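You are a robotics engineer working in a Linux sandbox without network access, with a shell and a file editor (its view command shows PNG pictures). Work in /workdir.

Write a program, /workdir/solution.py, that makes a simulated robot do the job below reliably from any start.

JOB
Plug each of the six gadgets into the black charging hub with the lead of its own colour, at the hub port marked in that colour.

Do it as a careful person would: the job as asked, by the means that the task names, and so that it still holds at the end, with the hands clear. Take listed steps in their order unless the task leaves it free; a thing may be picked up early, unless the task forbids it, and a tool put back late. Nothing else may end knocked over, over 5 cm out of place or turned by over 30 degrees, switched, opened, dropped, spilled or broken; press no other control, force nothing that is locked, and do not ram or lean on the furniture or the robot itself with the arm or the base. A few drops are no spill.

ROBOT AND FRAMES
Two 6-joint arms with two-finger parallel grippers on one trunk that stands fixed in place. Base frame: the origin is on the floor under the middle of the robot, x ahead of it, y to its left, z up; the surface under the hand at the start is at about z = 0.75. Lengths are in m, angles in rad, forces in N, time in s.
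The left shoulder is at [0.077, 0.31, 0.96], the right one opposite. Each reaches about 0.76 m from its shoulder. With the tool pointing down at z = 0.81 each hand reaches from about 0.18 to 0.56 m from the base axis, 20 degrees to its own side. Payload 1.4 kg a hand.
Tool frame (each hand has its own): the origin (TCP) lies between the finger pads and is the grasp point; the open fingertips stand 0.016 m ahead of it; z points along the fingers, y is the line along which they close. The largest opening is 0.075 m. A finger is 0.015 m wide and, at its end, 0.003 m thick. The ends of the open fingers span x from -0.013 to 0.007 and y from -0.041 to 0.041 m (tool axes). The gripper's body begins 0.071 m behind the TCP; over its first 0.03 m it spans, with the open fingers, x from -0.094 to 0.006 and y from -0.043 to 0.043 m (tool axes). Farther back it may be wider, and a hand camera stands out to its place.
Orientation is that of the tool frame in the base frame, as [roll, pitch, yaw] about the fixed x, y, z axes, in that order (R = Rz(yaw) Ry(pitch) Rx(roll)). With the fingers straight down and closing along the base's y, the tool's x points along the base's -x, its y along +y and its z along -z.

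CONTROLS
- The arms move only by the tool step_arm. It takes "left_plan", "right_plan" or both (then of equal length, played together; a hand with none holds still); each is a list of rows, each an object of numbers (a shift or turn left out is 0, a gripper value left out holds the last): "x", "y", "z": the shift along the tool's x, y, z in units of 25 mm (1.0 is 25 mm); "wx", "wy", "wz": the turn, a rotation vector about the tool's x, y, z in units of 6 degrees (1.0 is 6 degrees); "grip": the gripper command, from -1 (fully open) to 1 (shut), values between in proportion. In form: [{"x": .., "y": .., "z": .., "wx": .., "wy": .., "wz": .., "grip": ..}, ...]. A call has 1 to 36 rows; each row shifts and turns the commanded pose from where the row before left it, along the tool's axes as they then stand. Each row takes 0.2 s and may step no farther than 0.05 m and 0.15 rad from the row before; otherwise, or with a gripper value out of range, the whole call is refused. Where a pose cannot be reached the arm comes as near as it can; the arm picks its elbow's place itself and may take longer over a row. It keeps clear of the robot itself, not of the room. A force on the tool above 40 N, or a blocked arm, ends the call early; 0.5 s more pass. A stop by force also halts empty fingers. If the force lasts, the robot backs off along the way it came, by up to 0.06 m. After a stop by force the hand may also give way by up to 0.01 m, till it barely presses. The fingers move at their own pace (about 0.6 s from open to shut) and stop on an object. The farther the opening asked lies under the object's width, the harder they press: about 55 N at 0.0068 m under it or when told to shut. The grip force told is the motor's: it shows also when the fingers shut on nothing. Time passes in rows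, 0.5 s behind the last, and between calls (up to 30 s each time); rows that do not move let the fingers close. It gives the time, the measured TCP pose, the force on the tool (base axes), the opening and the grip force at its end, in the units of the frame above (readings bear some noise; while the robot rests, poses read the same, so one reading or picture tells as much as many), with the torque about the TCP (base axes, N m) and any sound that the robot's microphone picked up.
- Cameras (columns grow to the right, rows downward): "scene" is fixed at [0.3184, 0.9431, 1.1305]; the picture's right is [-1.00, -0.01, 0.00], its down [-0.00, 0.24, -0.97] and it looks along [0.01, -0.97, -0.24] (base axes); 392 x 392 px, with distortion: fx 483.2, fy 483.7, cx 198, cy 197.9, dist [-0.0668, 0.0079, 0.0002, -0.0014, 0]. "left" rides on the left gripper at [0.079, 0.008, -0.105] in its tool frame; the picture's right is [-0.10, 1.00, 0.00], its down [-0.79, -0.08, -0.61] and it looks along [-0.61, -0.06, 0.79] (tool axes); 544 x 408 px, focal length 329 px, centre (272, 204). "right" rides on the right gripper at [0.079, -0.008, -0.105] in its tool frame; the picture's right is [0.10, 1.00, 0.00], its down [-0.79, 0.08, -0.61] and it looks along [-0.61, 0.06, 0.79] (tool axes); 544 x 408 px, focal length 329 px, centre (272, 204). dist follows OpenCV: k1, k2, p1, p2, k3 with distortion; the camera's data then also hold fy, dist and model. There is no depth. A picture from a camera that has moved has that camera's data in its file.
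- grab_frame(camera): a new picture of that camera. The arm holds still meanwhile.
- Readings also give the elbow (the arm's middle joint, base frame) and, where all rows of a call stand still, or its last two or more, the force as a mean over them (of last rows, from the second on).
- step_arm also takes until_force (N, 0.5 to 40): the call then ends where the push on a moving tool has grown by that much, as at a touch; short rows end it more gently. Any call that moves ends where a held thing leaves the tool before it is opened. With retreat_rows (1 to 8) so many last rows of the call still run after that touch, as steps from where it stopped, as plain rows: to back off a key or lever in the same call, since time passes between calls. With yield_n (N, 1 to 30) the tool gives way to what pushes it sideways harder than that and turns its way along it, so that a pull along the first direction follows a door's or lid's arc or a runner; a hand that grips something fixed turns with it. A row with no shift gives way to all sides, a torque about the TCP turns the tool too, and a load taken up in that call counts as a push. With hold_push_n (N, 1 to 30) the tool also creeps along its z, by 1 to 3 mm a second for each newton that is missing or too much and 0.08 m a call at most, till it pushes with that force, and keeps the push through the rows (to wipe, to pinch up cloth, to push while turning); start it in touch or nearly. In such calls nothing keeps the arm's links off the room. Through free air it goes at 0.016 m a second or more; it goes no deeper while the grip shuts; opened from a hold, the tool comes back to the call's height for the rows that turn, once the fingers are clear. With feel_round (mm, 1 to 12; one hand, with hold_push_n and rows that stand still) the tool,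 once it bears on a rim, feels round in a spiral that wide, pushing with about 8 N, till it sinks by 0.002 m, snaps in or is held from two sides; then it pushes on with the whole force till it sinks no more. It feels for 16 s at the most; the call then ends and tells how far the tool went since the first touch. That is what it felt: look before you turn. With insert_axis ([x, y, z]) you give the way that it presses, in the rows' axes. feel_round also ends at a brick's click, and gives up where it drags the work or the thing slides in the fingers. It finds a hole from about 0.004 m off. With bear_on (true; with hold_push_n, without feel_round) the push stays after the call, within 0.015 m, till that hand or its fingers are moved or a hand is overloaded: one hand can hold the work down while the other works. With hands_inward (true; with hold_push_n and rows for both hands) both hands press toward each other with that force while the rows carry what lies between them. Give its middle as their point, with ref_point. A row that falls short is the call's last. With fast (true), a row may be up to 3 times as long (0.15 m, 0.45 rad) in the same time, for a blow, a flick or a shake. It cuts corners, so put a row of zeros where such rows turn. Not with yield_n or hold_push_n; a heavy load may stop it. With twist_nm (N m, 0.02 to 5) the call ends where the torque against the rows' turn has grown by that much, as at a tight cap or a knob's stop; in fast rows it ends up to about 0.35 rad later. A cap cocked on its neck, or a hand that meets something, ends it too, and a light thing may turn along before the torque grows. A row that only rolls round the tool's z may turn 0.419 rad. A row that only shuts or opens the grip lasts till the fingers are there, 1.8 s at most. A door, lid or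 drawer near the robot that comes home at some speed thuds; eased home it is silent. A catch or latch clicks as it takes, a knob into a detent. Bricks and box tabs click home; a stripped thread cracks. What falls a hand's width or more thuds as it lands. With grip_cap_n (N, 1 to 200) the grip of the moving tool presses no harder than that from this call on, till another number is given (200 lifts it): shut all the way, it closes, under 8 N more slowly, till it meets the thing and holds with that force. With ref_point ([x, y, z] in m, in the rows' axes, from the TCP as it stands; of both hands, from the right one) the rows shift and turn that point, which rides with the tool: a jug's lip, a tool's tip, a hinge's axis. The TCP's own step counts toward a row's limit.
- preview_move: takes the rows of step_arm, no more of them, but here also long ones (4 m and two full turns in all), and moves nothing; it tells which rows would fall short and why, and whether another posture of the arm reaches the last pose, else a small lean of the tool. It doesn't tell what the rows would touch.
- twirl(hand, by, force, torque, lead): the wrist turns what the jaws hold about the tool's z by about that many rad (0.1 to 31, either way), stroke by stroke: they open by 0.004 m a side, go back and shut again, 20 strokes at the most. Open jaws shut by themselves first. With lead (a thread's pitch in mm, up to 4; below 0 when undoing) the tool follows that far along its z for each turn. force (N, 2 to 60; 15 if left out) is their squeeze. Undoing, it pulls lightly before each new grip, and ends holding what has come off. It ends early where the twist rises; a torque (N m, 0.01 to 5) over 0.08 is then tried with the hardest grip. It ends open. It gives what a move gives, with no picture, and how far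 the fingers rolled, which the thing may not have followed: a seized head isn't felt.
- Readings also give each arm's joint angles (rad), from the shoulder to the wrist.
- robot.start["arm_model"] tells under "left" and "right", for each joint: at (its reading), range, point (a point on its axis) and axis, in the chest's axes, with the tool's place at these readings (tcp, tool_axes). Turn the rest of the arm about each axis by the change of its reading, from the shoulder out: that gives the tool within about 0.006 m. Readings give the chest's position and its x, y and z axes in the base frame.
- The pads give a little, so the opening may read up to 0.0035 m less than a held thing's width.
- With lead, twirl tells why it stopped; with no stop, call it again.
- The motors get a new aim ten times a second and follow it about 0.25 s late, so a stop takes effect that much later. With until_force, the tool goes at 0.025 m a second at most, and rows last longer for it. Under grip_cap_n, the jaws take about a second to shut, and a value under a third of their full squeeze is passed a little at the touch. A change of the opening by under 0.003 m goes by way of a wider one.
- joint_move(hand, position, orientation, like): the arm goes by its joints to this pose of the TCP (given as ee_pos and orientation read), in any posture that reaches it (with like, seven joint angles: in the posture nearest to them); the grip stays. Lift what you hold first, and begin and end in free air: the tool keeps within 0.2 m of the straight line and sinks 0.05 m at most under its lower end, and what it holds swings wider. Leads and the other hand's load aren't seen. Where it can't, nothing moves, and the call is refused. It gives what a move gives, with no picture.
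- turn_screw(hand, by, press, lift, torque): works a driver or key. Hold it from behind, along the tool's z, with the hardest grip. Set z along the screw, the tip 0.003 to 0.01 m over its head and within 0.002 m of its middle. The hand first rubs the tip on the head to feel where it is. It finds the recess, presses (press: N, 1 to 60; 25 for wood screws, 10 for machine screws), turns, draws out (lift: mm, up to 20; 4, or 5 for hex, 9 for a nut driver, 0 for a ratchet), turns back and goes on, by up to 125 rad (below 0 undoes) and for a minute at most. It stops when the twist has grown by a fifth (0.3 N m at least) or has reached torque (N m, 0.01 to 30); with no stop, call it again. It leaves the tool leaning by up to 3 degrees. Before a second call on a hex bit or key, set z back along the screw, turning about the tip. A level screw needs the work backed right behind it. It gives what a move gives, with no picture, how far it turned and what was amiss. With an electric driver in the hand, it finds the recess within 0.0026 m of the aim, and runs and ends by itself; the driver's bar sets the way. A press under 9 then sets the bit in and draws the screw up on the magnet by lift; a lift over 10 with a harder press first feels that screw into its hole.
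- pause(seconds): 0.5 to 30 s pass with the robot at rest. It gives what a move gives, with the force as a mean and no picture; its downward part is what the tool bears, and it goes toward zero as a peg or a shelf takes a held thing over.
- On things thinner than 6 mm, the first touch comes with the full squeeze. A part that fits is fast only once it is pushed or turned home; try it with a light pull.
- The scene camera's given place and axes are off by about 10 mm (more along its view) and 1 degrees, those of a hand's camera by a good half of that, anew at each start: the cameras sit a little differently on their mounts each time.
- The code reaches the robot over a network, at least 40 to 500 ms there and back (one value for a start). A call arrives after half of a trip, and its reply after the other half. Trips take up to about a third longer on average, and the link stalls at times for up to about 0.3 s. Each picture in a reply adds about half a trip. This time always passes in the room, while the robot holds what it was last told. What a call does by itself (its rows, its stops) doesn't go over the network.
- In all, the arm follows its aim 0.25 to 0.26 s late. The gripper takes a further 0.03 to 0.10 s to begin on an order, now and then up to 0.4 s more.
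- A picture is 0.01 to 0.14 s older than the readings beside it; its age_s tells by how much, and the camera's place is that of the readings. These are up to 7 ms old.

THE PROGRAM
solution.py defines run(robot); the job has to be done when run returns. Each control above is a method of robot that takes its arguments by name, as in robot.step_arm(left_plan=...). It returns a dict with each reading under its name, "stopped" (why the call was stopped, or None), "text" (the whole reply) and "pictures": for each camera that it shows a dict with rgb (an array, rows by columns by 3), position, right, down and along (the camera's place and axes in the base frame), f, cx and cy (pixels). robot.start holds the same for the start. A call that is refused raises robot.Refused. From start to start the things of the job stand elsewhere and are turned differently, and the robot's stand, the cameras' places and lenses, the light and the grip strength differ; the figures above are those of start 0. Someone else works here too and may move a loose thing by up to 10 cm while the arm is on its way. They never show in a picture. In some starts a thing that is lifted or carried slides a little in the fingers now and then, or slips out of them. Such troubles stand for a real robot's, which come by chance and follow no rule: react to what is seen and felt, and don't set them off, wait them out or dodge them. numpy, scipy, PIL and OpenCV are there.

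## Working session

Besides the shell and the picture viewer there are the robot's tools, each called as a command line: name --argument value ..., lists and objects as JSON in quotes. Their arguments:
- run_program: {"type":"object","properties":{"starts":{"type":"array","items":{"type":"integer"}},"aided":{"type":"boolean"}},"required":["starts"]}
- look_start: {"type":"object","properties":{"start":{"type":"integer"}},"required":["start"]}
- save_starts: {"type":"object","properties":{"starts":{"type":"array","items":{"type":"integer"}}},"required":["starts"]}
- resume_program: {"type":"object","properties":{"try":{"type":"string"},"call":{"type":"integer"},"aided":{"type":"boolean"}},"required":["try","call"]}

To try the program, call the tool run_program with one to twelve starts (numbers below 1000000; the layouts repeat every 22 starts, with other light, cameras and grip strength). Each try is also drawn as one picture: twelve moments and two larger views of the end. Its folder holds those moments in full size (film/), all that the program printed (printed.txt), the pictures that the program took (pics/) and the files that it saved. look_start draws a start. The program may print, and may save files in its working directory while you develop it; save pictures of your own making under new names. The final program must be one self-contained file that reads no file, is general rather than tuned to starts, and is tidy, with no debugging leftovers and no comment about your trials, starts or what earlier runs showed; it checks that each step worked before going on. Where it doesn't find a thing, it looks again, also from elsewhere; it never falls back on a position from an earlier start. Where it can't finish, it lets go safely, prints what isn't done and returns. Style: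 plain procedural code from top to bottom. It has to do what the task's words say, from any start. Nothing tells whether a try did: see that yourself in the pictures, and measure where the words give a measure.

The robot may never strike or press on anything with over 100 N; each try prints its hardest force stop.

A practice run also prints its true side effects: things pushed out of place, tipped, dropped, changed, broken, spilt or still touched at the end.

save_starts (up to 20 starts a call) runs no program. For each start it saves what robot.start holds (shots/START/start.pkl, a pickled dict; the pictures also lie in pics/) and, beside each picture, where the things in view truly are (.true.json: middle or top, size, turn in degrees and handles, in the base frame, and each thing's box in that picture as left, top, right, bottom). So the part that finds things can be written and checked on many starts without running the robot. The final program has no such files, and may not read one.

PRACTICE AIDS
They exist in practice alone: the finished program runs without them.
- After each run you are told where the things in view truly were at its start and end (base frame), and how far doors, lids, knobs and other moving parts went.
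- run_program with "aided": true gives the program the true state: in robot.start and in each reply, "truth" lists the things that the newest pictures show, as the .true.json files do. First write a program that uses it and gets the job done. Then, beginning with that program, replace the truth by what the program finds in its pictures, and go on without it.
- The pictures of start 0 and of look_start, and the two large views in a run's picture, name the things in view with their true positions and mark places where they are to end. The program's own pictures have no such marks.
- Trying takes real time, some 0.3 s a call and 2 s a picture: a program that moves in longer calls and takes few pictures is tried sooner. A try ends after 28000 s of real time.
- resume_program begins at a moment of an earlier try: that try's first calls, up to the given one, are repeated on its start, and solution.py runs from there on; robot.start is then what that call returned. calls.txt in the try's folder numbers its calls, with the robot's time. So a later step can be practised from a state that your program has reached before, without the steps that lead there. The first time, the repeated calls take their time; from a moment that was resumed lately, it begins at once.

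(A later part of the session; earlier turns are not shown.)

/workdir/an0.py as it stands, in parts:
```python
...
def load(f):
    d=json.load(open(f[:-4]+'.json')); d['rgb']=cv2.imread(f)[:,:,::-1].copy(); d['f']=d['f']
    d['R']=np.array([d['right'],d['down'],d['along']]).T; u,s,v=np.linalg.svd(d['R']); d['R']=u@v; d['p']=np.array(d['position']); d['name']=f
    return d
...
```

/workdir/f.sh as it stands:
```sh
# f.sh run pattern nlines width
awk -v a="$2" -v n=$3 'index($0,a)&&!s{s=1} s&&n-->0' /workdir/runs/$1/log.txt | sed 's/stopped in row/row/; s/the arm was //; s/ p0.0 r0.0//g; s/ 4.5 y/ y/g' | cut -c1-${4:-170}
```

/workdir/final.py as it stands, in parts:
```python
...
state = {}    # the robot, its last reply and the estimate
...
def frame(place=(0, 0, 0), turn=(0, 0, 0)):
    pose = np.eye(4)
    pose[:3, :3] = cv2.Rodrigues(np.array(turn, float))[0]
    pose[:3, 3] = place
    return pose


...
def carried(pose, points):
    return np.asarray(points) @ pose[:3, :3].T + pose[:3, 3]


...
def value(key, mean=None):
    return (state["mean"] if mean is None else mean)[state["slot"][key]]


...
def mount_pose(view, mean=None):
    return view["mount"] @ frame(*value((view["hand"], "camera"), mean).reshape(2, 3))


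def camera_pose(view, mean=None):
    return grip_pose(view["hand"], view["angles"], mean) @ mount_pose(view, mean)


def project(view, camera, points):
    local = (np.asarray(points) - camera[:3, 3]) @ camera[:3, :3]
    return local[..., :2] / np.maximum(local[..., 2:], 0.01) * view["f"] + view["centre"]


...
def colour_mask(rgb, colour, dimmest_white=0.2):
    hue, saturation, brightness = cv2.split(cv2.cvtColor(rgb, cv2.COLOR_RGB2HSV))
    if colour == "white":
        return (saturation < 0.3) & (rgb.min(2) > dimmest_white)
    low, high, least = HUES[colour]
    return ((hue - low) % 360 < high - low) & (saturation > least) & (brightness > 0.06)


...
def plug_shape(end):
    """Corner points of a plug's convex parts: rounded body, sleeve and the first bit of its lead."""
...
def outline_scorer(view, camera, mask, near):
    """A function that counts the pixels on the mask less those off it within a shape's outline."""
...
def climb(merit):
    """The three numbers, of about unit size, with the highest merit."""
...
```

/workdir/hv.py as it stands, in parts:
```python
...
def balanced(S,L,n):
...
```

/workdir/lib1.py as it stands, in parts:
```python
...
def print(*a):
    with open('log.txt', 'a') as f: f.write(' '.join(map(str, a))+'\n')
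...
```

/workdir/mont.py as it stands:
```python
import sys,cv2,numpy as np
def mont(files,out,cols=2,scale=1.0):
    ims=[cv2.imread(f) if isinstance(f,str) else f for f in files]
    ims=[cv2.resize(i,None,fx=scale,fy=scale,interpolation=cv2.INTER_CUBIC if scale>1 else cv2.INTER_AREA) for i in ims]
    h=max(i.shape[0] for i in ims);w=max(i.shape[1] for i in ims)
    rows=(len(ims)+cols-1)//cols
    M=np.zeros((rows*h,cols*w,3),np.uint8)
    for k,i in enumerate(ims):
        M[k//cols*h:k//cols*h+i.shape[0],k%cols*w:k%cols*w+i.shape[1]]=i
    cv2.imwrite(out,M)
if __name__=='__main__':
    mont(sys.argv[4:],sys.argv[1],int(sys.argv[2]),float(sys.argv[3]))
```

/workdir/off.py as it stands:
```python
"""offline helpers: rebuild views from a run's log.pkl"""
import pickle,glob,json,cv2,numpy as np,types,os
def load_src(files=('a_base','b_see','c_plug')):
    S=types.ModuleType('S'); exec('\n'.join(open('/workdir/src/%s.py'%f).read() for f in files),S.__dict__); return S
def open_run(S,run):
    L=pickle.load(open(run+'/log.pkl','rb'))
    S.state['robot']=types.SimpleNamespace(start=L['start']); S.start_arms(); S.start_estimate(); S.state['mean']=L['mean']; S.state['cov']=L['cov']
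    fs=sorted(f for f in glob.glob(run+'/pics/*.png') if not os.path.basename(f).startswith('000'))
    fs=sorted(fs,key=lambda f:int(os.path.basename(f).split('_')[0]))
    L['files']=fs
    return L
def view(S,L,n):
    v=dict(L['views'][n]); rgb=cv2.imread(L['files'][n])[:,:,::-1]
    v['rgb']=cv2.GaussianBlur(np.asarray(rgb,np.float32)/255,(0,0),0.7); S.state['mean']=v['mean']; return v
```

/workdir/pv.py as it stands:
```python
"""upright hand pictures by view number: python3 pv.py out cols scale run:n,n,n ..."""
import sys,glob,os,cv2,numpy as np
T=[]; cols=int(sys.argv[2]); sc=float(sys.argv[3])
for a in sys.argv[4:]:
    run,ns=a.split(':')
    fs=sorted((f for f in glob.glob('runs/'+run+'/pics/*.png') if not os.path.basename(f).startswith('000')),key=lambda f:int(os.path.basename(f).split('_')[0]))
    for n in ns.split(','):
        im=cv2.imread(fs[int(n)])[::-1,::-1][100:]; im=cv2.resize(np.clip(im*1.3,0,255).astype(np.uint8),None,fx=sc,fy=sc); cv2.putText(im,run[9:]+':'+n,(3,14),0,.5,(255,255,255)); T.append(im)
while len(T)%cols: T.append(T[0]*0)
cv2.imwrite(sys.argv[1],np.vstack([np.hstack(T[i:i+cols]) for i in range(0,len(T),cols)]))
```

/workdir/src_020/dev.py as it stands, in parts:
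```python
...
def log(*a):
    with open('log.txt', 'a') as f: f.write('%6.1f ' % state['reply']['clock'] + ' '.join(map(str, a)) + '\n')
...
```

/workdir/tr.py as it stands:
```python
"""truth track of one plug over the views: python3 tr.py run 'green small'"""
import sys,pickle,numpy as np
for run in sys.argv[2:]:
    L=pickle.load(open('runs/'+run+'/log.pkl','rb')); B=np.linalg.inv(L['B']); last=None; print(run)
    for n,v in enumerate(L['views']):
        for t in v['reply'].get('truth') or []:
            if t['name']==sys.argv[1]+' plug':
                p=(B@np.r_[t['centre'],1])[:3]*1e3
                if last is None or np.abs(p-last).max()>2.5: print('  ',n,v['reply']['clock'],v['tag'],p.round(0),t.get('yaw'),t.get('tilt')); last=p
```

```bash
cd /workdir && cat hv.py; python3 - <<'E'
import pickle,numpy as np
np.set_printoptions(precision=1,suppress=True,linewidth=200)
L=pickle.load(open('runs/022_start240/log.pkl','rb'))
for m in L['moves']:
    if 198<m['t']<207: print(round(m['t'],1),m['pose'][:3,3]*1e3,m['F'],m['ok'],m['stride'],(m['aim']-m['q'])*1e3)
print(len(L['views']),[ (v['n'],v['hand'][0],v['tag']) for v in L['views'][-5:]])
E
python3 pv.py v/p.png 3 0.8 022_start229:89,94,99 022_start240:89,94,-4
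```

```text
"""show held views: python3 hv.py out run:n ..."""
import sys,cv2,numpy as np
from off import *
from mont import mont
S=load_src()
def balanced(S,L,n):
    hand=L['views'][n]['hand']
    key=('bal',hand)
    if key not in L:
        meds=[]
        for k,v in enumerate(L['views'][:24]):
            if v['hand']==hand and v['reply'][hand+'_grip_width']<0.04 and not v.get('tag'):
                r=view(S,L,k)['rgb']; meds.append(np.median(r[:len(r)//3],axis=(0,1)))
        L[key]=S.BOARD/np.median(meds,axis=0)
    v=view(S,L,n); v['rgb']=(v['rgb']*L[key]).astype(np.float32); return v
def tile(S,v,poses,half=60,sc=3):
    cam=S.mount_pose(v); c=S.project(v,cam,[0.005,0,0.0025]).round().astype(int)
    m=S.colour_mask(v['rgb'],v['name'][0])
    out=[]
    for im in ((np.clip(v['rgb'][:,:,::-1]*1.5,0,1)*255).astype(np.uint8),np.dstack([m*150]*3).astype(np.uint8)):
        big=cv2.resize(im[c[1]-half:c[1]+half,c[0]-half*2//3:c[0]+half*2//3],None,fx=sc,fy=sc,interpolation=cv2.INTER_CUBIC)
        for pose,col in zip(poses,((255,255,0),(0,255,255))):
            if pose is None or len(out)==0: continue
            for part in S.plug_shape(v['name'][1])[:2]:
                pts=((S.project(v,cam,S.carried(pose,part))-(c[0]-half*2//3,c[1]-half)+0.5)*sc-0.5)*16
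                cv2.polylines(big,[cv2.convexHull(pts.round().astype(np.int32))],True,col,1,cv2.LINE_AA,4)
        out.append(big[::-1,::-1])
    return np.hstack(out)
if __name__=='__main__':
    T=[]
    for a in sys.argv[2:]:
        run,n=a.split(':'); L=open_run(S,'runs/'+run); v=balanced(S,L,int(n))
        t=tile(S,v,[v['guess'],v['held']]).copy(); cv2.putText(t,a,(3,14),0,.5,(255,255,255)); T.append(t)
    while len(T)%3: T.append(T[0]*0)
    cv2.imwrite(sys.argv[1],np.vstack([np.hstack(T[i:i+3]) for i in range(0,len(T),3)]))
198.1 [-104.5  292.2   75.2] [-0.5, -0.4, -0.1] True 0.04 [-6.1 -2.7  3.  -4.7 -6.4 -8.9]
200.9 [-71.  285.4  22.5] [0.4, -0.5, 0.7] True 0.04 [-0.2  4.9  5.7 -4.6 -1.9 -3.2]
202.5 [-72.2 285.7  13. ] [0.4, -0.3, -0.4] True 0.012 [-3.4  3.6  1.4 -3.7 -7.7 -9. ]
203.6 [-72.3 285.2   4. ] [1.1, -0.1, -0.1] False 0.012 [ -6.5  20.5   7.8 -25.7 -10.6  -8.8]
204.6 [-72.2 285.    3.9] [0.7, 0.6, 0.1] True 0.04 [ 1.3 -0.2 -0.6  1.7  1.6  1.4]
206.2 [-71.4 284.8  26.6] [0.7, 0.1, -1.6] True 0.015 [-0.8 -9.9  1.5 -4.9  0.5  1. ]
136 [(131, 'l', 'Bu!'), (132, 'r', 'Bu!'), (133, 'r', 'Bu!'), (134, 'l', 'Bu!'), (135, 'l', 'Bu!')]
```

View /workdir/v/p.png

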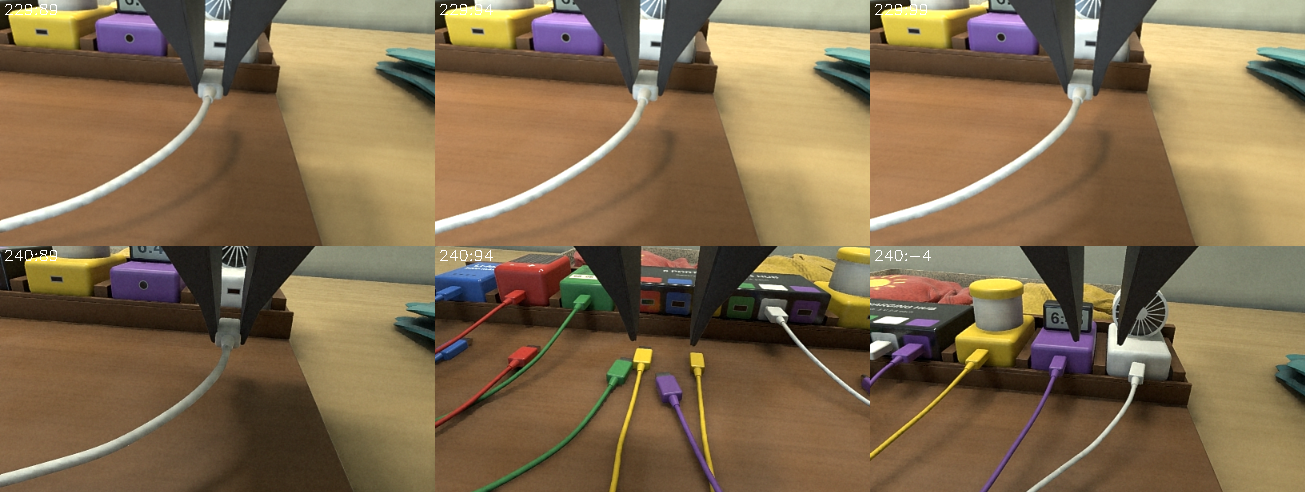

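```bash
cd /workdir && python3 tr.py 'white small' 022_start240 020_start152 | cut -c1-200; grep -c snap runs/022_start240/log.txt; grep -n 'heard' runs/022_start240/log.txt | grep -v "\['heard: snap'\]" | cut -c1-200; grep -h heard runs/02[012]_*/log.txt | grep -o "heard: [a-z ,]*" | sort | uniq -c; sh f.sh 022_start240 '== Ps!' 18 150; python3 - <<'E'
import glob,os,cv2,numpy as np,pickle
from off import *
S=load_src()
T=[]
for run in ('022_start240','020_start152'):
    L=open_run(S,'runs/'+run); row=[]
    for v in L['views']:
        if ('white','gadget') in v['seated'] and v['hand']=='right':
            w=view(S,L,v['n']); S.state['mean']=v['mean']; cam=S.camera_pose(w); p=S.project(w,cam,S.value(('white','gadget'))+(-0.015,0,0)).round().astype(int)
            if 40<p[0]<504 and 40<p[1]<368 and len(row)<5:
                im=(np.clip(w['rgb'][p[1]-40:p[1]+40,p[0]-40:p[0]+40,::-1]*1.2,0,1)*255).astype(np.uint8); big=cv2.resize(im,None,fx=3,fy=3,interpolation=cv2.INTER_CUBIC)
                for part in S.plug_shape('gadget')[:2]:
                    pts=((S.project(w,cam,S.carried(S.frame(S.value(('white','gadget'))+(-0.012,0,0)),part))-(p-40)+0.5)*3-0.5)*16
                    cv2.polylines(big,[cv2.convexHull(pts.round().astype(np.int32))],True,(0,0,255),1,cv2.LINE_AA,4)
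                big=big[::-1,::-1].copy(); cv2.putText(big,'%s %d %s'%(run[9:],v['n'],v['tag']),(3,14),0,.5,(0,255,255)); row.append(big)
    while len(row)<5: row.append(row[0]*0)
    T.append(np.hstack(row))
cv2.imwrite('v/p.png',np.vstack(T))
E
```

```text
022_start240
020_start152
12
70: 308.9        ['heard: snap', 'stopped in row 8 (left hand): the arm was blocked;=']
      1 heard: pop
    416 heard: snap
 572.9 == Ps! right call 384
 575.3  see 100 ['0.78/0.92'] Ps (-62.6 -126.5 y-1.3) true (-67.5 -126.8 5 y-0 t85 h13)
 580.7   picked 0.0112 z 4.0 (-70.5 -126.6 25 y-1 t85 h13)
 584.5  held 103 w 0.0112 guess [8.  2.5] fit [7.3 2.1] pitch -1.5 (-76.8 -224.9 36.1 y0.3 p-1.7 r-0.0) true (-80.9 -225.2 35 y-0 t85 h12) own False 1
 587.5    near [-11.6  -0.3   3.3] (-28.9 -226.1 41 y-0 t87 h12) 
 590.1    touch [-3.5  0.2  4.9] (-20.8 -225.5 42 y-0 t87 h11) [-0.7, 0.2, -0.8]
 591.7    slide [-1.4 -0.5  0.4] (-18.8 -225.6 38 y-0 t87 h12) [-4.1, -0.6, 2.1]
 593.6    slide [-0.9 -0.2 -0.3] (-17.8 -225.7 38 y-0 t87 h11) [-5.9, -0.7, 7.0]
 596.7    push 10.5 [ 4.3 -0.7  1.3] (-14.8 -225.8 38 y-0 t87 h12) [-9.5, -0.8, 1.1]
 598.9        ['heard: snap']
 598.9    push 12.5 [ 8.2 -0.9  1.3] (-10.8 -225.1 38 y-0 t88 h11) [-8.4, -0.7, -0.5]
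 601.0    ease [ 4.1 -0.3 -0.5] (-12.8 -224.9 38 y-0 t88 h11) [-0.2, -0.1, 0.0]
 603.9   done (-12.8 -224.9 38 y-0 t88 h11)
 607.1  see 104 ['0.84/0.98', '0.94/0.82'] Ys (-60.5 29.7 y0.0) true (-63.9 30.2 4 y-0 t90 h9) Yu (-60.8 80.5 y0.0) true (-63.2 79.3 4 y-0 t90 h9)
 607.1 == Ys! right call 407
 609.9  see 105 ['0.82/0.98', '0.93/0.82'] Ys (-60.0 29.9 y0.0) true (-63.9 30.2 4 y-0 t90 h9) Yu (-59.9 81.7 y0.0) true (-63.2 79.3 4 y-0 t90 h9)
 615.8   picked 0.0112 z 3.8 (-69.9 29.6 25 y-0 t90 h10)
 620.2  held 108 w 0.0112 guess [8.6 2.5] fit [8.3 2.1] pitch 0.3 (-75.7 -151.0 35.8 y-0.1 p-0.0 r-0.3) true (-79.8 -151.1 34 y-0 t90 h10) own True 2
```

View /workdir/v/p.png

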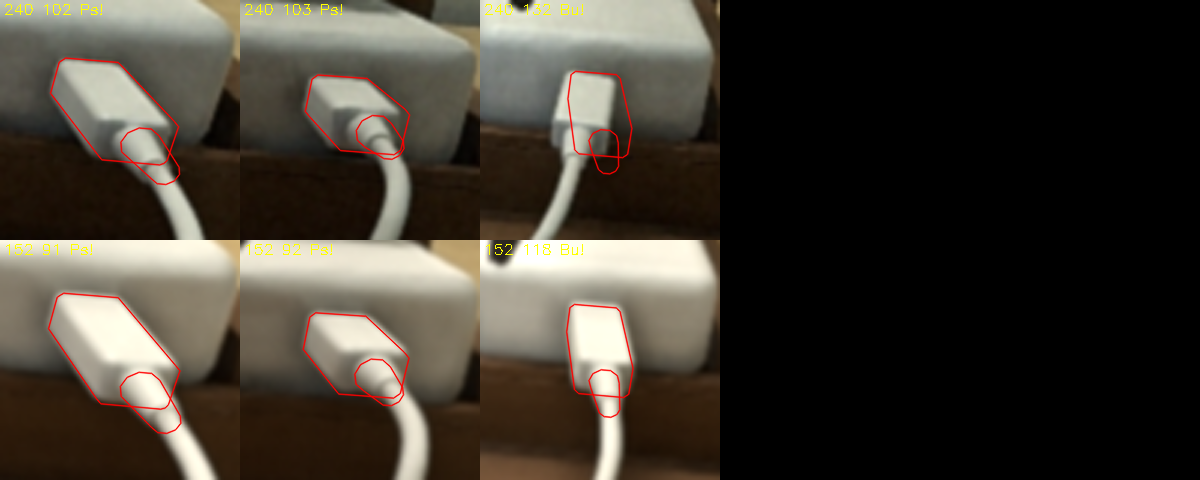

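```bash
cd /workdir && sed -n '336,343p' runs/022_start240/calls.txt | cut -c1-220; python3 - <<'E'
import glob,re,numpy as np
for run in sorted(glob.glob('runs/02[012]_*')):
    t=open(run+'/log.txt').read()
    if '== Ws!' not in t: continue
    b=t[t.rindex('== Ws!'):]; b=b[:b.index('done')]
    g=lambda k:[l for l in b.split('\n') if k in l][-1]
    f=lambda l:re.findall(r'\[([^\]]*)\]',l)
    try: print(run[5:8],run[14:],'touch',*f(g('touch'))[0].split(),'| slide',*f(g('slide'))[0].split(),'F',f(g('slide'))[1],'|',g('push').split()[2],*f(g('push'))[0].split(),'| ease',*f(g('ease'))[0].split())
    except Exception as e: print(run,e)
E
```

```text
336 500.8 s step_arm
337 503.4 s step_arm
338 504.9 s step_arm
339 506.7 s step_arm
340 509.7 s step_arm
341 511.9 s step_arm
342 512.8 s step_arm
343 514.4 s step_arm
020 132 touch -4.7 -1.1 4. | slide -3.4 -1.2 -0.2 F -5.7, -0.1, 5.3 | 10.5 3.8 -1.3 2. | ease 1.2 -1.2 0.7
020 133 touch -3. -1.7 5. | slide -2.2 -0.6 -2.1 F -6.3, 1.0, 9.3 | 12.5 6.2 0.3 0.9 | ease 3.1 0.4 -0.9
020 134 touch -2.4 -2.6 5.3 | slide -1.7 -1.1 -1.7 F -4.2, -1.0, 7.9 | 12.5 7.1 -0.8 -0.1 | ease 2.8 -0. -1.4
020 135 touch -3.1 -0.8 3.1 | slide -1.8 -0.7 -1.1 F -5.2, -0.8, 8.3 | 12.5 6.6 -1.5 1.2 | ease 3.2 -2.2 -0.1
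020 136 touch -4.9 -0.6 4.4 | slide -3.9 -0.6 -1.5 F -6.5, 0.0, 7.1 | 12.5 4.3 -0.9 1. | ease 1.2 -0.9 -0.8
020 138 touch -1.1 0.4 5.8 | slide -0. -0.1 -1.5 F -6.0, -0.5, 8.1 | 12.5 8.5 -0. 0.3 | ease 4.2 -0.6 -1.
020 139 touch -2.7 -1.3 4. | slide -0.3 -1. -1.5 F -7.0, 0.3, 10.7 | 12.5 6.5 -1.4 0.3 | ease 3.4 -1.3 -1.3
020 141 touch -2.2 0.5 4.2 | slide -1.2 -0.6 -0.4 F -3.1, 1.0, 6.1 | 12.5 7.4 -0.5 1. | ease 3.9 -0.9 -0.3
020 146 touch -0.8 1.7 4.9 | slide 0.6 -0.5 -1.9 F -5.1, -1.6, 7.8 | 12.5 8.9 -0.7 0.4 | ease 4.1 -0.8 -1.1
020 147 touch -2.2 -1.4 6. | slide -1.2 -0.5 -1.3 F -5.9, -0.4, 7.0 | 12.5 6.7 0.9 1. | ease 3.1 -0.4 -0.2
020 152 touch -1.9 -1.4 5. | slide -1.6 -1.4 -1.8 F -5.1, -1.0, 7.4 | 12.5 7. -0.7 0.2 | ease 2.9 -1. -1.1
020 153 touch -4.3 -1.5 4.8 | slide -3.2 -0.7 -0.4 F -3.9, 0.0, 5.5 | 12.5 5.2 -0.5 0.5 | ease 1.8 -0.4 -0.1
021 200 touch -2.1 -0.7 5.4 | slide -0.9 -0.9 -1.8 F -6.3, 1.5, 7.4 | 12.5 7.5 -1.5 -0.4 | ease 4.1 -1.2 -1.7
021 203 touch -3. -0.8 4.2 | slide -1.1 -1.2 -0.9 F -5.2, -0.3, 9.0 | 12.5 6.6 -2. 0.3 | ease 2.8 -1.9 -0.7
021 206 touch -2.4 -0.4 3.8 | slide -1.1 -0.7 -1.3 F -5.8, -1.2, 8.7 | 12.5 7.1 -2.1 1.1 | ease 4.2 -1.6 -0.1
021 208 touch -1.7 0.9 5.5 | slide -0.3 -0.1 -1.6 F -5.2, -0.4, 9.0 | 12.5 7.8 -0.8 0.3 | ease 3.1 -0.8 -0.8
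021 209 touch -2.8 0.6 3.9 | slide -1.6 -0.3 -0.7 F -4.8, -0.8, 6.3 | 10.5 6.2 -0.2 0.3 | ease 3.7 -0.6 -0.5
021 210 touch -3.4 -2.9 4.7 | slide -2.3 -1. -1. F -5.7, 0.1, 7.2 | 12.5 6.2 0. 0.9 | ease 2.9 -0.5 -0.4
021 211 touch -1.4 0.5 4.9 | slide -0.8 -0.1 -2.1 F -5.7, -0.2, 7.7 | 12.5 7.6 -0.6 0.6 | ease 4.2 -1. -1.1
021 214 touch -3.5 0.3 4.6 | slide -1.7 -0.9 -0.6 F -5.2, -1.2, 8.5 | 12.5 6.2 -0.1 1.1 | ease 2.3 -0.2 0.2
021 215 touch -2.9 0.7 5.5 | slide -2.1 -0.2 -0.2 F -4.7, 0.7, 7.7 | 12.5 6.7 -0.1 1.3 | ease 2.7 -0.5 -0.3
021 216 touch -2.3 -1.2 5.1 | slide -0.2 -1.1 -1.8 F -6.1, 0.2, 10.7 | 12.5 7.1 -0.4 0.4 | ease 3.9 -0.6 -1.3
021 217 touch -3.3 -0.1 4.2 | slide -2.8 -0.2 -1.5 F -5.9, 0.7, 4.3 | 12.5 5.7 -0.5 1. | ease 1.9 -0.4 -0.8
021 219 touch -3. -1.3 5.4 | slide -2.2 -0.4 -0.8 F -4.0, 0.8, 3.2 | 12.5 6.7 0.1 0.2 | ease 2.1 0.7 -1.4
022 200 touch -3.8 -2.2 4.4 | slide -2.9 -1.4 -1.2 F -5.8, 1.2, 6.6 | 12.5 5.7 -1.1 0.3 | ease 2.5 -0.5 -0.9
022 203 touch -1.1 -1.1 5.8 | slide -0.1 -0.6 -1.5 F -7.3, -0.4, 9.6 | 12.5 8. -1.7 0.4 | ease 4.2 -1. -0.8
022 216 touch -2.7 -0.8 4.2 | slide -1. -0.5 -1.3 F -5.6, 0.8, 10.8 | 12.5 6.6 -0.9 0.4 | ease 2.6 -0.8 -0.8
022 219 touch -2.8 -1.7 5.4 | slide -1.6 -0.8 -1.2 F -4.2, 0.3, 6.9 | 12.5 7.1 -0.7 0.5 | ease 3.2 -0.5 -1.4
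022 221 touch -2.2 -1.6 4.4 | slide -1.5 -1.3 -1.4 F -4.6, -0.7, 9.0 | 12.5 6.8 -0.9 0.8 | ease 2.2 -1.3 -0.7
022 223 touch -3.7 0.2 4.1 | slide -2.6 -0.1 -0.4 F -4.9, 0.0, 7.3 | 12.5 5.8 -0.9 1.3 | ease 1.4 -1.2 0.2
022 224 touch -2.9 -0.5 5.3 | slide -1.9 0.1 -0.1 F -6.1, -0.9, 7.8 | 12.5 6.4 -0.2 1.8 | ease 2.9 -0.3 0.1
022 227 touch -2.6 -1.5 6. | slide -1.5 -0.7 -1.3 F -5.1, 1.1, 7.0 | 12.5 6.8 -0.5 0.1 | ease 3.3 -0.2 -1.1
022 229 touch -2.7 0. 4.1 | slide -2.5 -0.3 2.2 F -3.4, 0.6, 9.4 | 12.5 6.1 -0.1 3.8 | ease 2.2 -0.3 2.1
022 235 touch -2.1 -1. 5.6 | slide -0.7 0.1 -1.8 F -6.1, 1.1, 7.8 | 12.5 7.1 1.7 0.3 | ease 4.4 0.9 -0.9
022 240 touch -1.1 -1. 5. | slide 0.3 -0.9 -1.7 F -5.6, -0.3, 9.8 | 10.5 6.2 -0.9 0.4 | ease 3.4 -0.9 -0.8
```

```bash
cd /workdir && cat > solution.py <<'E'
import numpy as np
def run(robot):
    def show(tag, r):
        t = [(x['name'], np.round(x['centre'], 4).tolist(), x.get('yaw'), x.get('tilt')) for x in r.get('truth', []) if 'white' in x['name'] and 'lead' not in x['name']]
        print(tag, r.get('right_ee_pos'), r.get('right_contact_force'), r.get('right_grip_width'), [l for l in r['text'].split('\n') if 'heard' in l or 'stopped' in l], t)
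    show('start', robot.start)
    show('pic', robot.grab_frame(camera='right'))
    show('open', robot.step_arm(right_plan=[{'grip': 1 - 2 * 0.0202 / 0.075}]))
    show('pic', robot.grab_frame(camera='right'))
    show('wait', robot.pause(seconds=5))
    show('pic', robot.grab_frame(camera='right'))
    show('shut', robot.step_arm(right_plan=[{'grip': 1}]))
    for k in range(5):
        show('pull', robot.step_arm(right_plan=[{'x': 0.866 * 0.05, 'z': -0.5 * 0.05}] * 2))
    show('pic', robot.grab_frame(camera='right'))
E
```

```text
(no output)
```

resume_program --try "022_start240" --call 341 --aided true

```text
start 240: the program ran to its end; ended at 524 s after 12 calls; force stops 1, the hardest at 40 N; side effects: cb white lead b is still touched; picture: runs/023_start240/film.png
truly, at the start (base frame, m): blue lead middle [0.312, -0.076, 0.766]; blue usb plug middle [0.427, -0.095, 0.768], turned -87.0 degrees; blue small plug middle [0.425, -0.045, 0.768], turned -87.0 degrees; red lead middle [0.324, -0.296, 0.766]; red usb plug middle [0.44, -0.315, 0.768], turned -87.0 degrees; red small plug middle [0.435, -0.265, 0.768], turned -87.0 degrees; green lead middle [0.293, 0.253, 0.766]; green usb plug middle [0.409, 0.234, 0.768], turned -87.0 degrees; green small plug middle [0.406, 0.284, 0.768], turned -87.0 degrees; yellow lead middle [0.305, 0.033, 0.766]; yellow usb plug middle [0.418, 0.065, 0.768], turned -87.0 degrees; yellow small plug middle [0.42, 0.015, 0.768], turned -87.0 degrees; purple lead middle [0.299, 0.143, 0.766]; purple usb plug middle [0.412, 0.175, 0.768], turned -87.0 degrees; purple small plug middle [0.415, 0.125, 0.768], turned -87.0 degrees; white lead middle [0.318, -0.186, 0.766]
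truly, at the end (base frame, m): blue lead middle [0.323, 0.294, 0.774]; blue usb plug middle [0.398, 0.244, 0.768], turned -89.0 degrees; blue small plug middle [0.456, 0.287, 0.801], turned -87.0 degrees; red lead middle [0.326, 0.219, 0.777]; red usb plug middle [0.399, 0.171, 0.77], turned -87.0 degrees; red small plug middle [0.46, 0.212, 0.801], turned -87.0 degrees; green lead middle [0.33, 0.146, 0.772]; green usb plug middle [0.395, 0.08, 0.768], turned -96.0 degrees; green small plug middle [0.465, 0.138, 0.801], turned -87.0 degrees; yellow lead middle [0.305, 0.033, 0.766]; yellow usb plug middle [0.418, 0.064, 0.768], turned -87.0 degrees; yellow small plug middle [0.42, 0.015, 0.768], turned -87.0 degrees; purple lead middle [0.262, 0.024, 0.767]; purple usb plug middle [0.372, 0.04, 0.768], turned -95.0 degrees; purple small plug middle [0.378, -0.014, 0.768], turned -104.0 degrees; white lead middle [0.389, -0.191, 0.782]
start [0.4807, -0.3119, 0.8129] [-0.3, 0.5, 1.7] 0.0112 [] []
pic None None None [] []
open [0.48, -0.3114, 0.8127] [0.5, -0.3, 0.7] 0.0205 [] []
pic None None None [] []
wait [0.4798, -0.3111, 0.8126] [0.1, 0.0, 0.6] 0.0205 [] []
pic None None None [] []
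shut [0.4798, -0.3113, 0.8125] [0.3, -0.3, 0.9] 0.0112 [] []
pull [0.4797, -0.3115, 0.8126] [1.1, 0.6, 0.8] 0.0112 [] []
pull [0.4783, -0.3114, 0.8125] [1.7, -1.3, 0.9] 0.0112 [] []
pull [0.4781, -0.3114, 0.8124] [2.2, -0.5, 0.8] 0.0112 [] []
pull [0.4779, -0.3114, 0.8123] [2.9, -0.3, 0.0] 0.0112 [] []
pull [0.4776, -0.3117, 0.8123] [4.0, -0.4, 0.3] 0.0112 [] []
pic None None None [] []
```

```bash
cd /workdir && ls runs/023_start240/pics | tail -8; python3 - <<'E'
import glob,cv2,numpy as np
fs=sorted(glob.glob('runs/023_start240/pics/*right.png'))[-4:]
cv2.imwrite('v/p.png',np.hstack([cv2.resize(np.clip(cv2.imread(f)[::-1,::-1][140:270,240:330]*1.6,0,255).astype(np.uint8),None,fx=3.4,fy=3.4,interpolation=cv2.INTER_CUBIC) for f in fs]))
E
python3 - <<'E'
import pickle
L=pickle.load(open('/workdir/runs/022_start240/log.pkl','rb'))
last=None
for v in L['views'][88:]:
    t=[x['centre'] for x in v['reply'].get('truth',[]) if x['name']=='white lead']
    if t!=last: print(v['n'],v['tag'],v['reply']['clock'],t)
    last=t
E
```

```text
388_right.json
388_right.png
390_right.json
390_right.png
392_right.json
392_right.png
399_right.json
399_right.png
88 Ws! 495.9 [[0.368, -0.177, 0.794]]
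89 Ws! 497.6 [[0.358, -0.182, 0.782]]
90 Ws! 517.8 [[0.389, -0.191, 0.783]]
93 Ps-115 536.5 [[0.39, -0.19, 0.78]]
97 Pu! 550.8 [[0.39, -0.191, 0.781]]
99 Pu! 572.9 [[0.39, -0.191, 0.78]]
101 Ps! 580.7 [[0.389, -0.19, 0.782]]
104 Ps! 607.1 [[0.389, -0.189, 0.782]]
111 Yu! 655.5 [[0.389, -0.188, 0.782]]
112 Yu! 658.5 [[0.388, -0.188, 0.782]]
119 Gu! 715.6 [[0.388, -0.187, 0.782]]
122 Gu! 764.8 [[0.388, -0.186, 0.782]]
```

View /workdir/v/p.png

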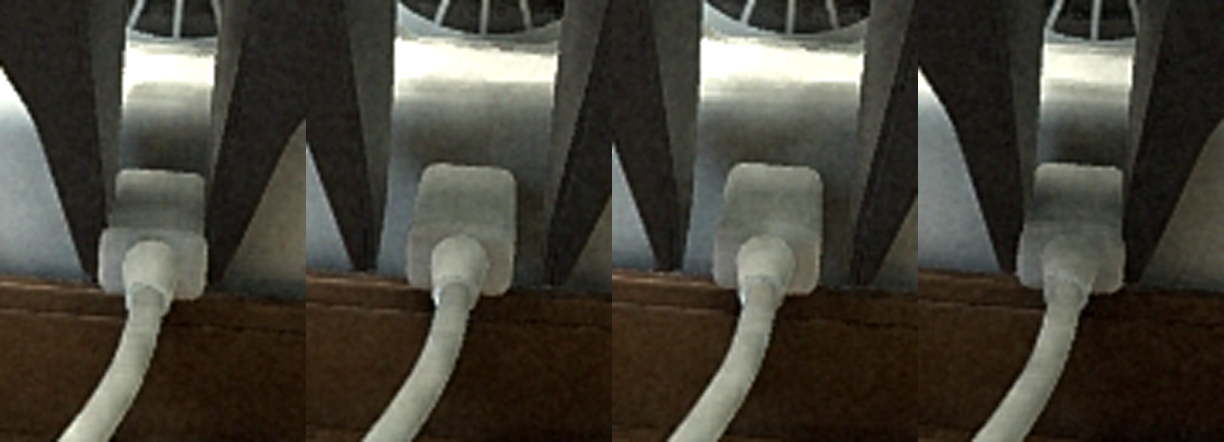

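```bash
cd /workdir && python3 - <<'E'
import pickle,glob,numpy as np
for run in sorted(glob.glob('runs/019_*')+glob.glob('runs/02[012]_*')):
    L=pickle.load(open(run+'/log.pkl','rb')); B=L['B']; h=np.degrees(np.arctan2(B[1,0],B[0,0])); tr={}; wl=[]
    for v in L['views']:
        for x in v['reply'].get('truth',[]):
            w=x['name'].split()
            if x['name']=='white lead' and {('white','hub'),('white','gadget')}<=v['seated']: wl.append((np.linalg.inv(B)@[*x['centre'],1])[1]*1e3)
            if w[-1]=='plug' and (w[0],'hub' if w[1]=='usb' else 'gadget') in v['seated']:
                tr.setdefault(x['name'],[]).append((v['reply']['clock'],x['yaw']+90-h,x['tilt']-90))
    for k,t in tr.items():
        t=np.array(t)
        if 2.6<abs(t[-1,1])<30 or 3<abs(t[-1,2])<30: print(run[5:],k,*['%.0f:%.0f/%.0f'%tuple(t[i]) for i in np.linspace(0,len(t)-1,7).astype(int)])
    if wl and abs(wl[-1]-wl[0])>1.5: print(run[5:],'white lead',np.round([wl[i] for i in np.linspace(0,len(wl)-1,7).astype(int)]))
E
```

```text
019_start102 purple usb plug 746:-0/2 807:1/1 892:3/1 957:3/1 1040:4/1 1111:4/1 1173:5/1
019_start116 green small plug 190:1/2 284:-5/1 397:-3/1 503:-2/1 627:-2/1 689:7/-1 815:5/-2
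019_start116 purple usb plug 540:1/2 593:2/2 639:2/1 669:3/1 692:3/1 755:4/1 815:4/1
019_start117 green small plug 194:-0/1 284:-30/23 402:-48/18 494:-48/18 584:-48/18 696:-78/0 803:-23/1
019_start117 white lead [-175. -176. -176. -177. -177. -177. -177.]
020_start139 white lead [-175. -176. -177. -177. -177. -178. -178.]
021_start203 green small plug 215:-0/-1 300:-0/0 404:-0/0 508:-0/0 592:-0/0 738:207/-11 832:181/-5
021_start209 blue usb plug 839:-0/-4 839:-0/-4 846:-0/-4 846:-0/-4 848:-0/-4 848:-0/-4 851:-0/-4
021_start216 green small plug 255:-0/0 507:-0/0 760:-0/1 1052:4/4 1200:3/4 1350:3/4 1516:1/6
021_start216 white lead [-175. -178. -177. -177. -177. -177. -179.]
021_start219 red small plug 551:0/1 735:-2/1 920:-4/1 1039:-3/1 1124:-3/1 1219:-3/1 1309:-3/1
022_start200 red usb plug 1009:0/3 1024:0/2 1054:0/6 1072:2/4 1090:2/4 1107:3/3 1125:1/5
022_start221 white lead [-174. -176. -175. -175. -176. -176. -176.]
022_start224 blue usb plug 962:-0/4 962:-0/4 965:-0/4 965:-0/4 972:-0/4 972:-0/4 974:-0/4
022_start229 white lead [-175. -174. -174. -173. -173. -173. -173.]
022_start240 white lead [-174. -174. -172. -171. -170. -169. -169.]
```

```bash
cd /workdir && sh f.sh 022_start226 '== Bu265' 12 150 | grep -v 'innov\|done\|=='; sh f.sh 022_start224 'DROP' 22 150 | grep  'see\|PICK\|picked'; sh f.sh 022_start224 '== Wu!' 20 150 | grep  'see\|PICK\|picked'; sh f.sh 022_start200 '== Ru!' 30 150 | grep 'see\|PICK\|picked\|row\|held'
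```

```text
 313.3  see 61 ['0.96/0.77'] Bu (-61.7 7.5 y-58.7) true (-70.1 28.0 13 y-58 t90 h9)
 313.3   PICK FAILED 0.0281 z 76.2 (-70.1 28.0 13 y-58 t90 h9)
 317.2  see 62 ['0.94/0.82'] Bu (-55.6 28.7 y-58.7) true (-70.1 28.0 13 y-58 t90 h9)
 321.2  see 63 ['0.96/0.78'] Bu (-61.4 7.1 y-58.7) true (-69.1 28.0 13 y-58 t90 h9)
 321.2   PICK FAILED 0.0283 z 81.6 (-69.1 28.0 13 y-58 t90 h9)
 325.0  see 64 ['0.94/0.82'] Bu (-55.3 28.9 y-58.7) true (-69.1 28.0 13 y-58 t90 h9)
 329.0  see 65 ['0.95/0.77'] Bu (-61.4 7.3 y-60.0) true (-69.1 28.0 14 y-58 t91 h11)
 404.9  see 68 ['0.78/0.93'] Rs (-70.1 -35.4 y37.3) true (-75.3 -36.7 4 y39 t90 h9)
 409.5  see 70 ['0.95/0.80', '0.85/0.94'] Rs (-71.5 -36.0 y37.7) true (-75.3 -36.7 4 y39 t90 h9) Ru (-58.7 -207.4 y-17.1) true (-61.1 -208.1 5 y-17 t8
 412.9  see 71 ['0.93/0.78'] Ru (-56.7 -208.6 y-17.1) true (-61.1 -208.1 5 y-17 t87 h11)
 420.6   PICK FAILED 0.0099 z 3.8 (-54.6 -185.2 5 y-2 t89 h10)
 422.7  see 72 ['0.90/0.81'] Ru (-51.2 -183.4 y-2.1) true (-54.6 -185.2 5 y-2 t89 h10)
 425.9  see 73 ['0.93/0.79'] Ru (-50.4 -184.9 y-3.4) true (-54.6 -185.2 5 y-2 t89 h10)
 434.0   PICK FAILED 0.0099 z 12.6 (-52.5 -179.3 4 y3 t90 h9)
 436.0  see 74 ['0.95/0.80'] Ru (-49.5 -178.5 y2.1) true (-52.5 -179.3 4 y3 t90 h9)
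 439.1  see 75 ['0.94/0.78'] Ru (-48.4 -178.8 y2.1) true (-52.5 -179.3 4 y3 t90 h9)
 445.6   picked 0.0145 z 9.8 (-72.5 -179.8 18 y3 t89 h10)
 456.3  see 77 ['0.84/0.94', '0.92/0.80'] Rs (-75.7 -37.3 y22.3) true (-80.4 -38.6 4 y24 t90 h9) Ru (-68.9 -67.1 y13.7) true (-72.0 -66.8 4 y14 t90 h9
 534.5  see 87 ['0.95/0.97'] Ws (-58.5 -158.3 y11.6) true -
 534.5   PICK FAILED 0.0275 z 74.7 -
 537.4  see 88 ['0.99/0.80', '0.79/0.79'] Ws (-59.3 -158.1 y11.6) true - Wu (-59.4 -139.9 y0.0) true -
 540.6  see 89 ['0.87/0.96'] Ws (-58.4 -158.1 y11.6) true -
 540.6   PICK FAILED 0.0275 z 73.7 -
 543.5  see 90 ['0.99/0.80', '0.81/0.79'] Ws (-59.3 -158.2 y11.6) true - Wu (-59.5 -140.0 y0.0) true -
 546.8  see 91 ['0.88/0.97'] Ws (-58.9 -158.5 y11.6) true -
 546.8   PICK FAILED 0.0275 z 74.7 -
 550.1  see 92 ['0.80/0.60'] Wu (-57.1 -144.3 y38.6) true -
 554.2  see 93 ['0.91/0.80'] Wu (-59.2 -140.6 y-9.0) true -
 564.9   picked 0.0145 z 10.7 -
 921.0  see 116 ['0.92/0.78'] Ru (-65.5 182.2 y-3.4) true (-69.4 182.4 4 y-4 t90 h9)
 929.0   picked 0.0146 z 3.9 (-69.5 180.4 25 y-4 t90 h9)
 939.0  see 118 ['0.92/0.75'] Ru (-14.7 147.1 y-6.4) true (-58.3 153.0 36 y-17 t112 h28)
 942.7  see 119 ['0.99/0.79'] Ru (-9.9 149.5 y-0.8) true (-58.3 153.0 36 y-17 t112 h28)
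 951.2   picked 0.0102 z 2.5 (-117.3 155.9 49 y-27 t122 h35)
 955.7        ['row 4 (left hand): the force on the tool passed its limit at 40 N (the readings are from after the stop);=']
 961.0  see 120 ['0.91/0.81'] Ru (-82.2 139.2 y-27.9) true (-85.8 138.9 5 y-29 t91 h9)
 965.1  see 121 ['0.94/0.77'] Ru (-80.9 136.8 y-28.7) true (-85.8 138.9 5 y-29 t91 h9)
 973.2   picked 0.0146 z 4.2 (-84.9 137.9 23 y-29 t90 h10)
 979.5  held 124 w 0.0146 guess [9.  2.5] fit [8.4 1.5] pitch -1.0 (-76.0 83.5 34.2 y-0.3 p-1.4 r0.1) true (-79.7 82.7 33 y-1 t90 h9) own True 1
1009.3  see 125 ['0.77/0.87'] Bu (-62.9 260.8 y-4.7) true (-65.8 260.3 4 y-6 t90 h9)
```

```bash
cd /workdir && cat > hw.py <<'E'
import sys,glob,cv2,numpy as np,math
from hv import *
from multiprocessing import Pool
def one(run):
    L=open_run(S,run); out=[]
    for v in L['views']:
        if 'guess' in v and v['name'][0]=='white':
            w=balanced(S,L,v['n']); S.state['mean']=v['mean']; g=v['guess']; name=v['name']
            body=S.project(w,S.mount_pose(w),S.carried(g,S.plug_shape(name[1])[0])).round().astype(np.int32)
            o=cv2.fillConvexPoly(np.zeros(w['rgb'].shape[:2],np.uint8),cv2.convexHull(body),1)>0
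            med=np.median(w['rgb'].min(2)[o]); s='%s %s %3d %s med %.2f'%(run[5:8],run[14:],v['n'],name[1][0],med)
            for th in (0.11,0.45*med,0.55*med,0.65*med):
                mask=S.ndimage.binary_closing(S.colour_mask(w['rgb'],'white',th),np.ones((7,1)))
                score,parts=S.outline_scorer(w,S.mount_pose(w),mask,g[:3,3]),S.plug_shape(name[1])[:2]
                pa=lambda c:S.frame((0.0015*c[0],0,0.001*c[1]))@g@S.frame(turn=(0,0.03*c[2],0))
                p=pa(S.climb(lambda c:score(pa(c),parts)[0]-30*math.sqrt(1+c@c))); a,b=score(p,parts)
                s+=' | %4.1f %4.1f %3.0f %.2f'%(*(p-g)[[0,2],3]*1e3,np.degrees(p[2,0]),a/b)
            out.append(s)
    return out
with Pool(6) as P: R=sum(P.map(one,sorted(glob.glob('runs/019_*')+glob.glob('runs/02[012]_*'))),[])
A=np.array([[list(map(float,c.split())) for c in r.split('|')[1:]] for r in R])
print(len(R)); print(A.mean(0).round(2)); print(A.std(0).round(2))
for r,a in zip(R,A):
    if np.ptp(a[:,:2],axis=0).max()>1.5 or abs(a[:,:2]).max()>3: print(r)
E
time python3 hw.py
```

```text
102
[[-1.06  0.21  1.3   0.91]
 [-0.9   0.09  1.21  0.9 ]
 [-0.74 -0.09  0.88  0.88]
 [-0.61 -0.21  0.75  0.84]]
[[1.   1.09 1.85 0.05]
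 [1.01 1.05 1.94 0.04]
 [0.85 0.81 0.9  0.04]
 [0.8  0.8  0.78 0.05]]
019 105  61 h med 0.41 | -0.8  1.1   2 0.97 |  0.3  0.6   1 0.95 |  0.5  0.4   2 0.91 |  1.5  0.0   2 0.88
019 107  65 g med 0.25 | -3.7  0.8   0 0.78 | -3.7  0.8   0 0.78 | -4.3  1.0  -1 0.77 | -3.6  0.4   0 0.72
020 132  74 h med 0.32 | -0.9  1.6   3 0.97 |  0.0  1.1   3 0.95 |  0.8  0.6   3 0.93 |  0.9  0.4   2 0.90
020 133  74 h med 0.31 | -2.7  1.2   2 0.90 | -1.8  0.8   2 0.88 | -1.2  0.4   2 0.86 | -0.7  0.0   2 0.83
020 136  74 h med 0.33 | -2.1  1.4   3 0.91 |  0.0  0.0   2 0.89 |  0.0  0.0   2 0.87 |  0.0  0.0   2 0.84
020 153  78 h med 0.27 | -2.4  1.1   6 0.97 | -1.1  0.1   5 0.97 | -0.7 -0.3   4 0.93 | -0.5 -0.5   3 0.90
022 224  96 h med 0.26 | -2.7 -6.6   2 0.91 | -2.7 -6.6   2 0.91 | -2.9 -6.6   1 0.90 | -2.4 -6.9   1 0.89
022 229  84 h med 0.32 | -3.7  1.6   3 0.97 | -2.3  0.7   3 0.94 | -1.3  0.0   2 0.94 | -1.1 -0.1   1 0.91
022 229  89 g med 0.29 | -6.0  6.4  16 0.98 | -6.2  6.4  18 0.92 | -0.6  0.0   1 0.91 | -0.7 -0.1   1 0.87
022 229  94 g med 0.34 | -2.8  1.0   2 0.97 | -1.3  0.1   1 0.91 | -1.3  0.0   1 0.88 | -1.1 -0.2   0 0.86
real	0m16.500s
user	0m30.511s
sys	0m1.123s
```

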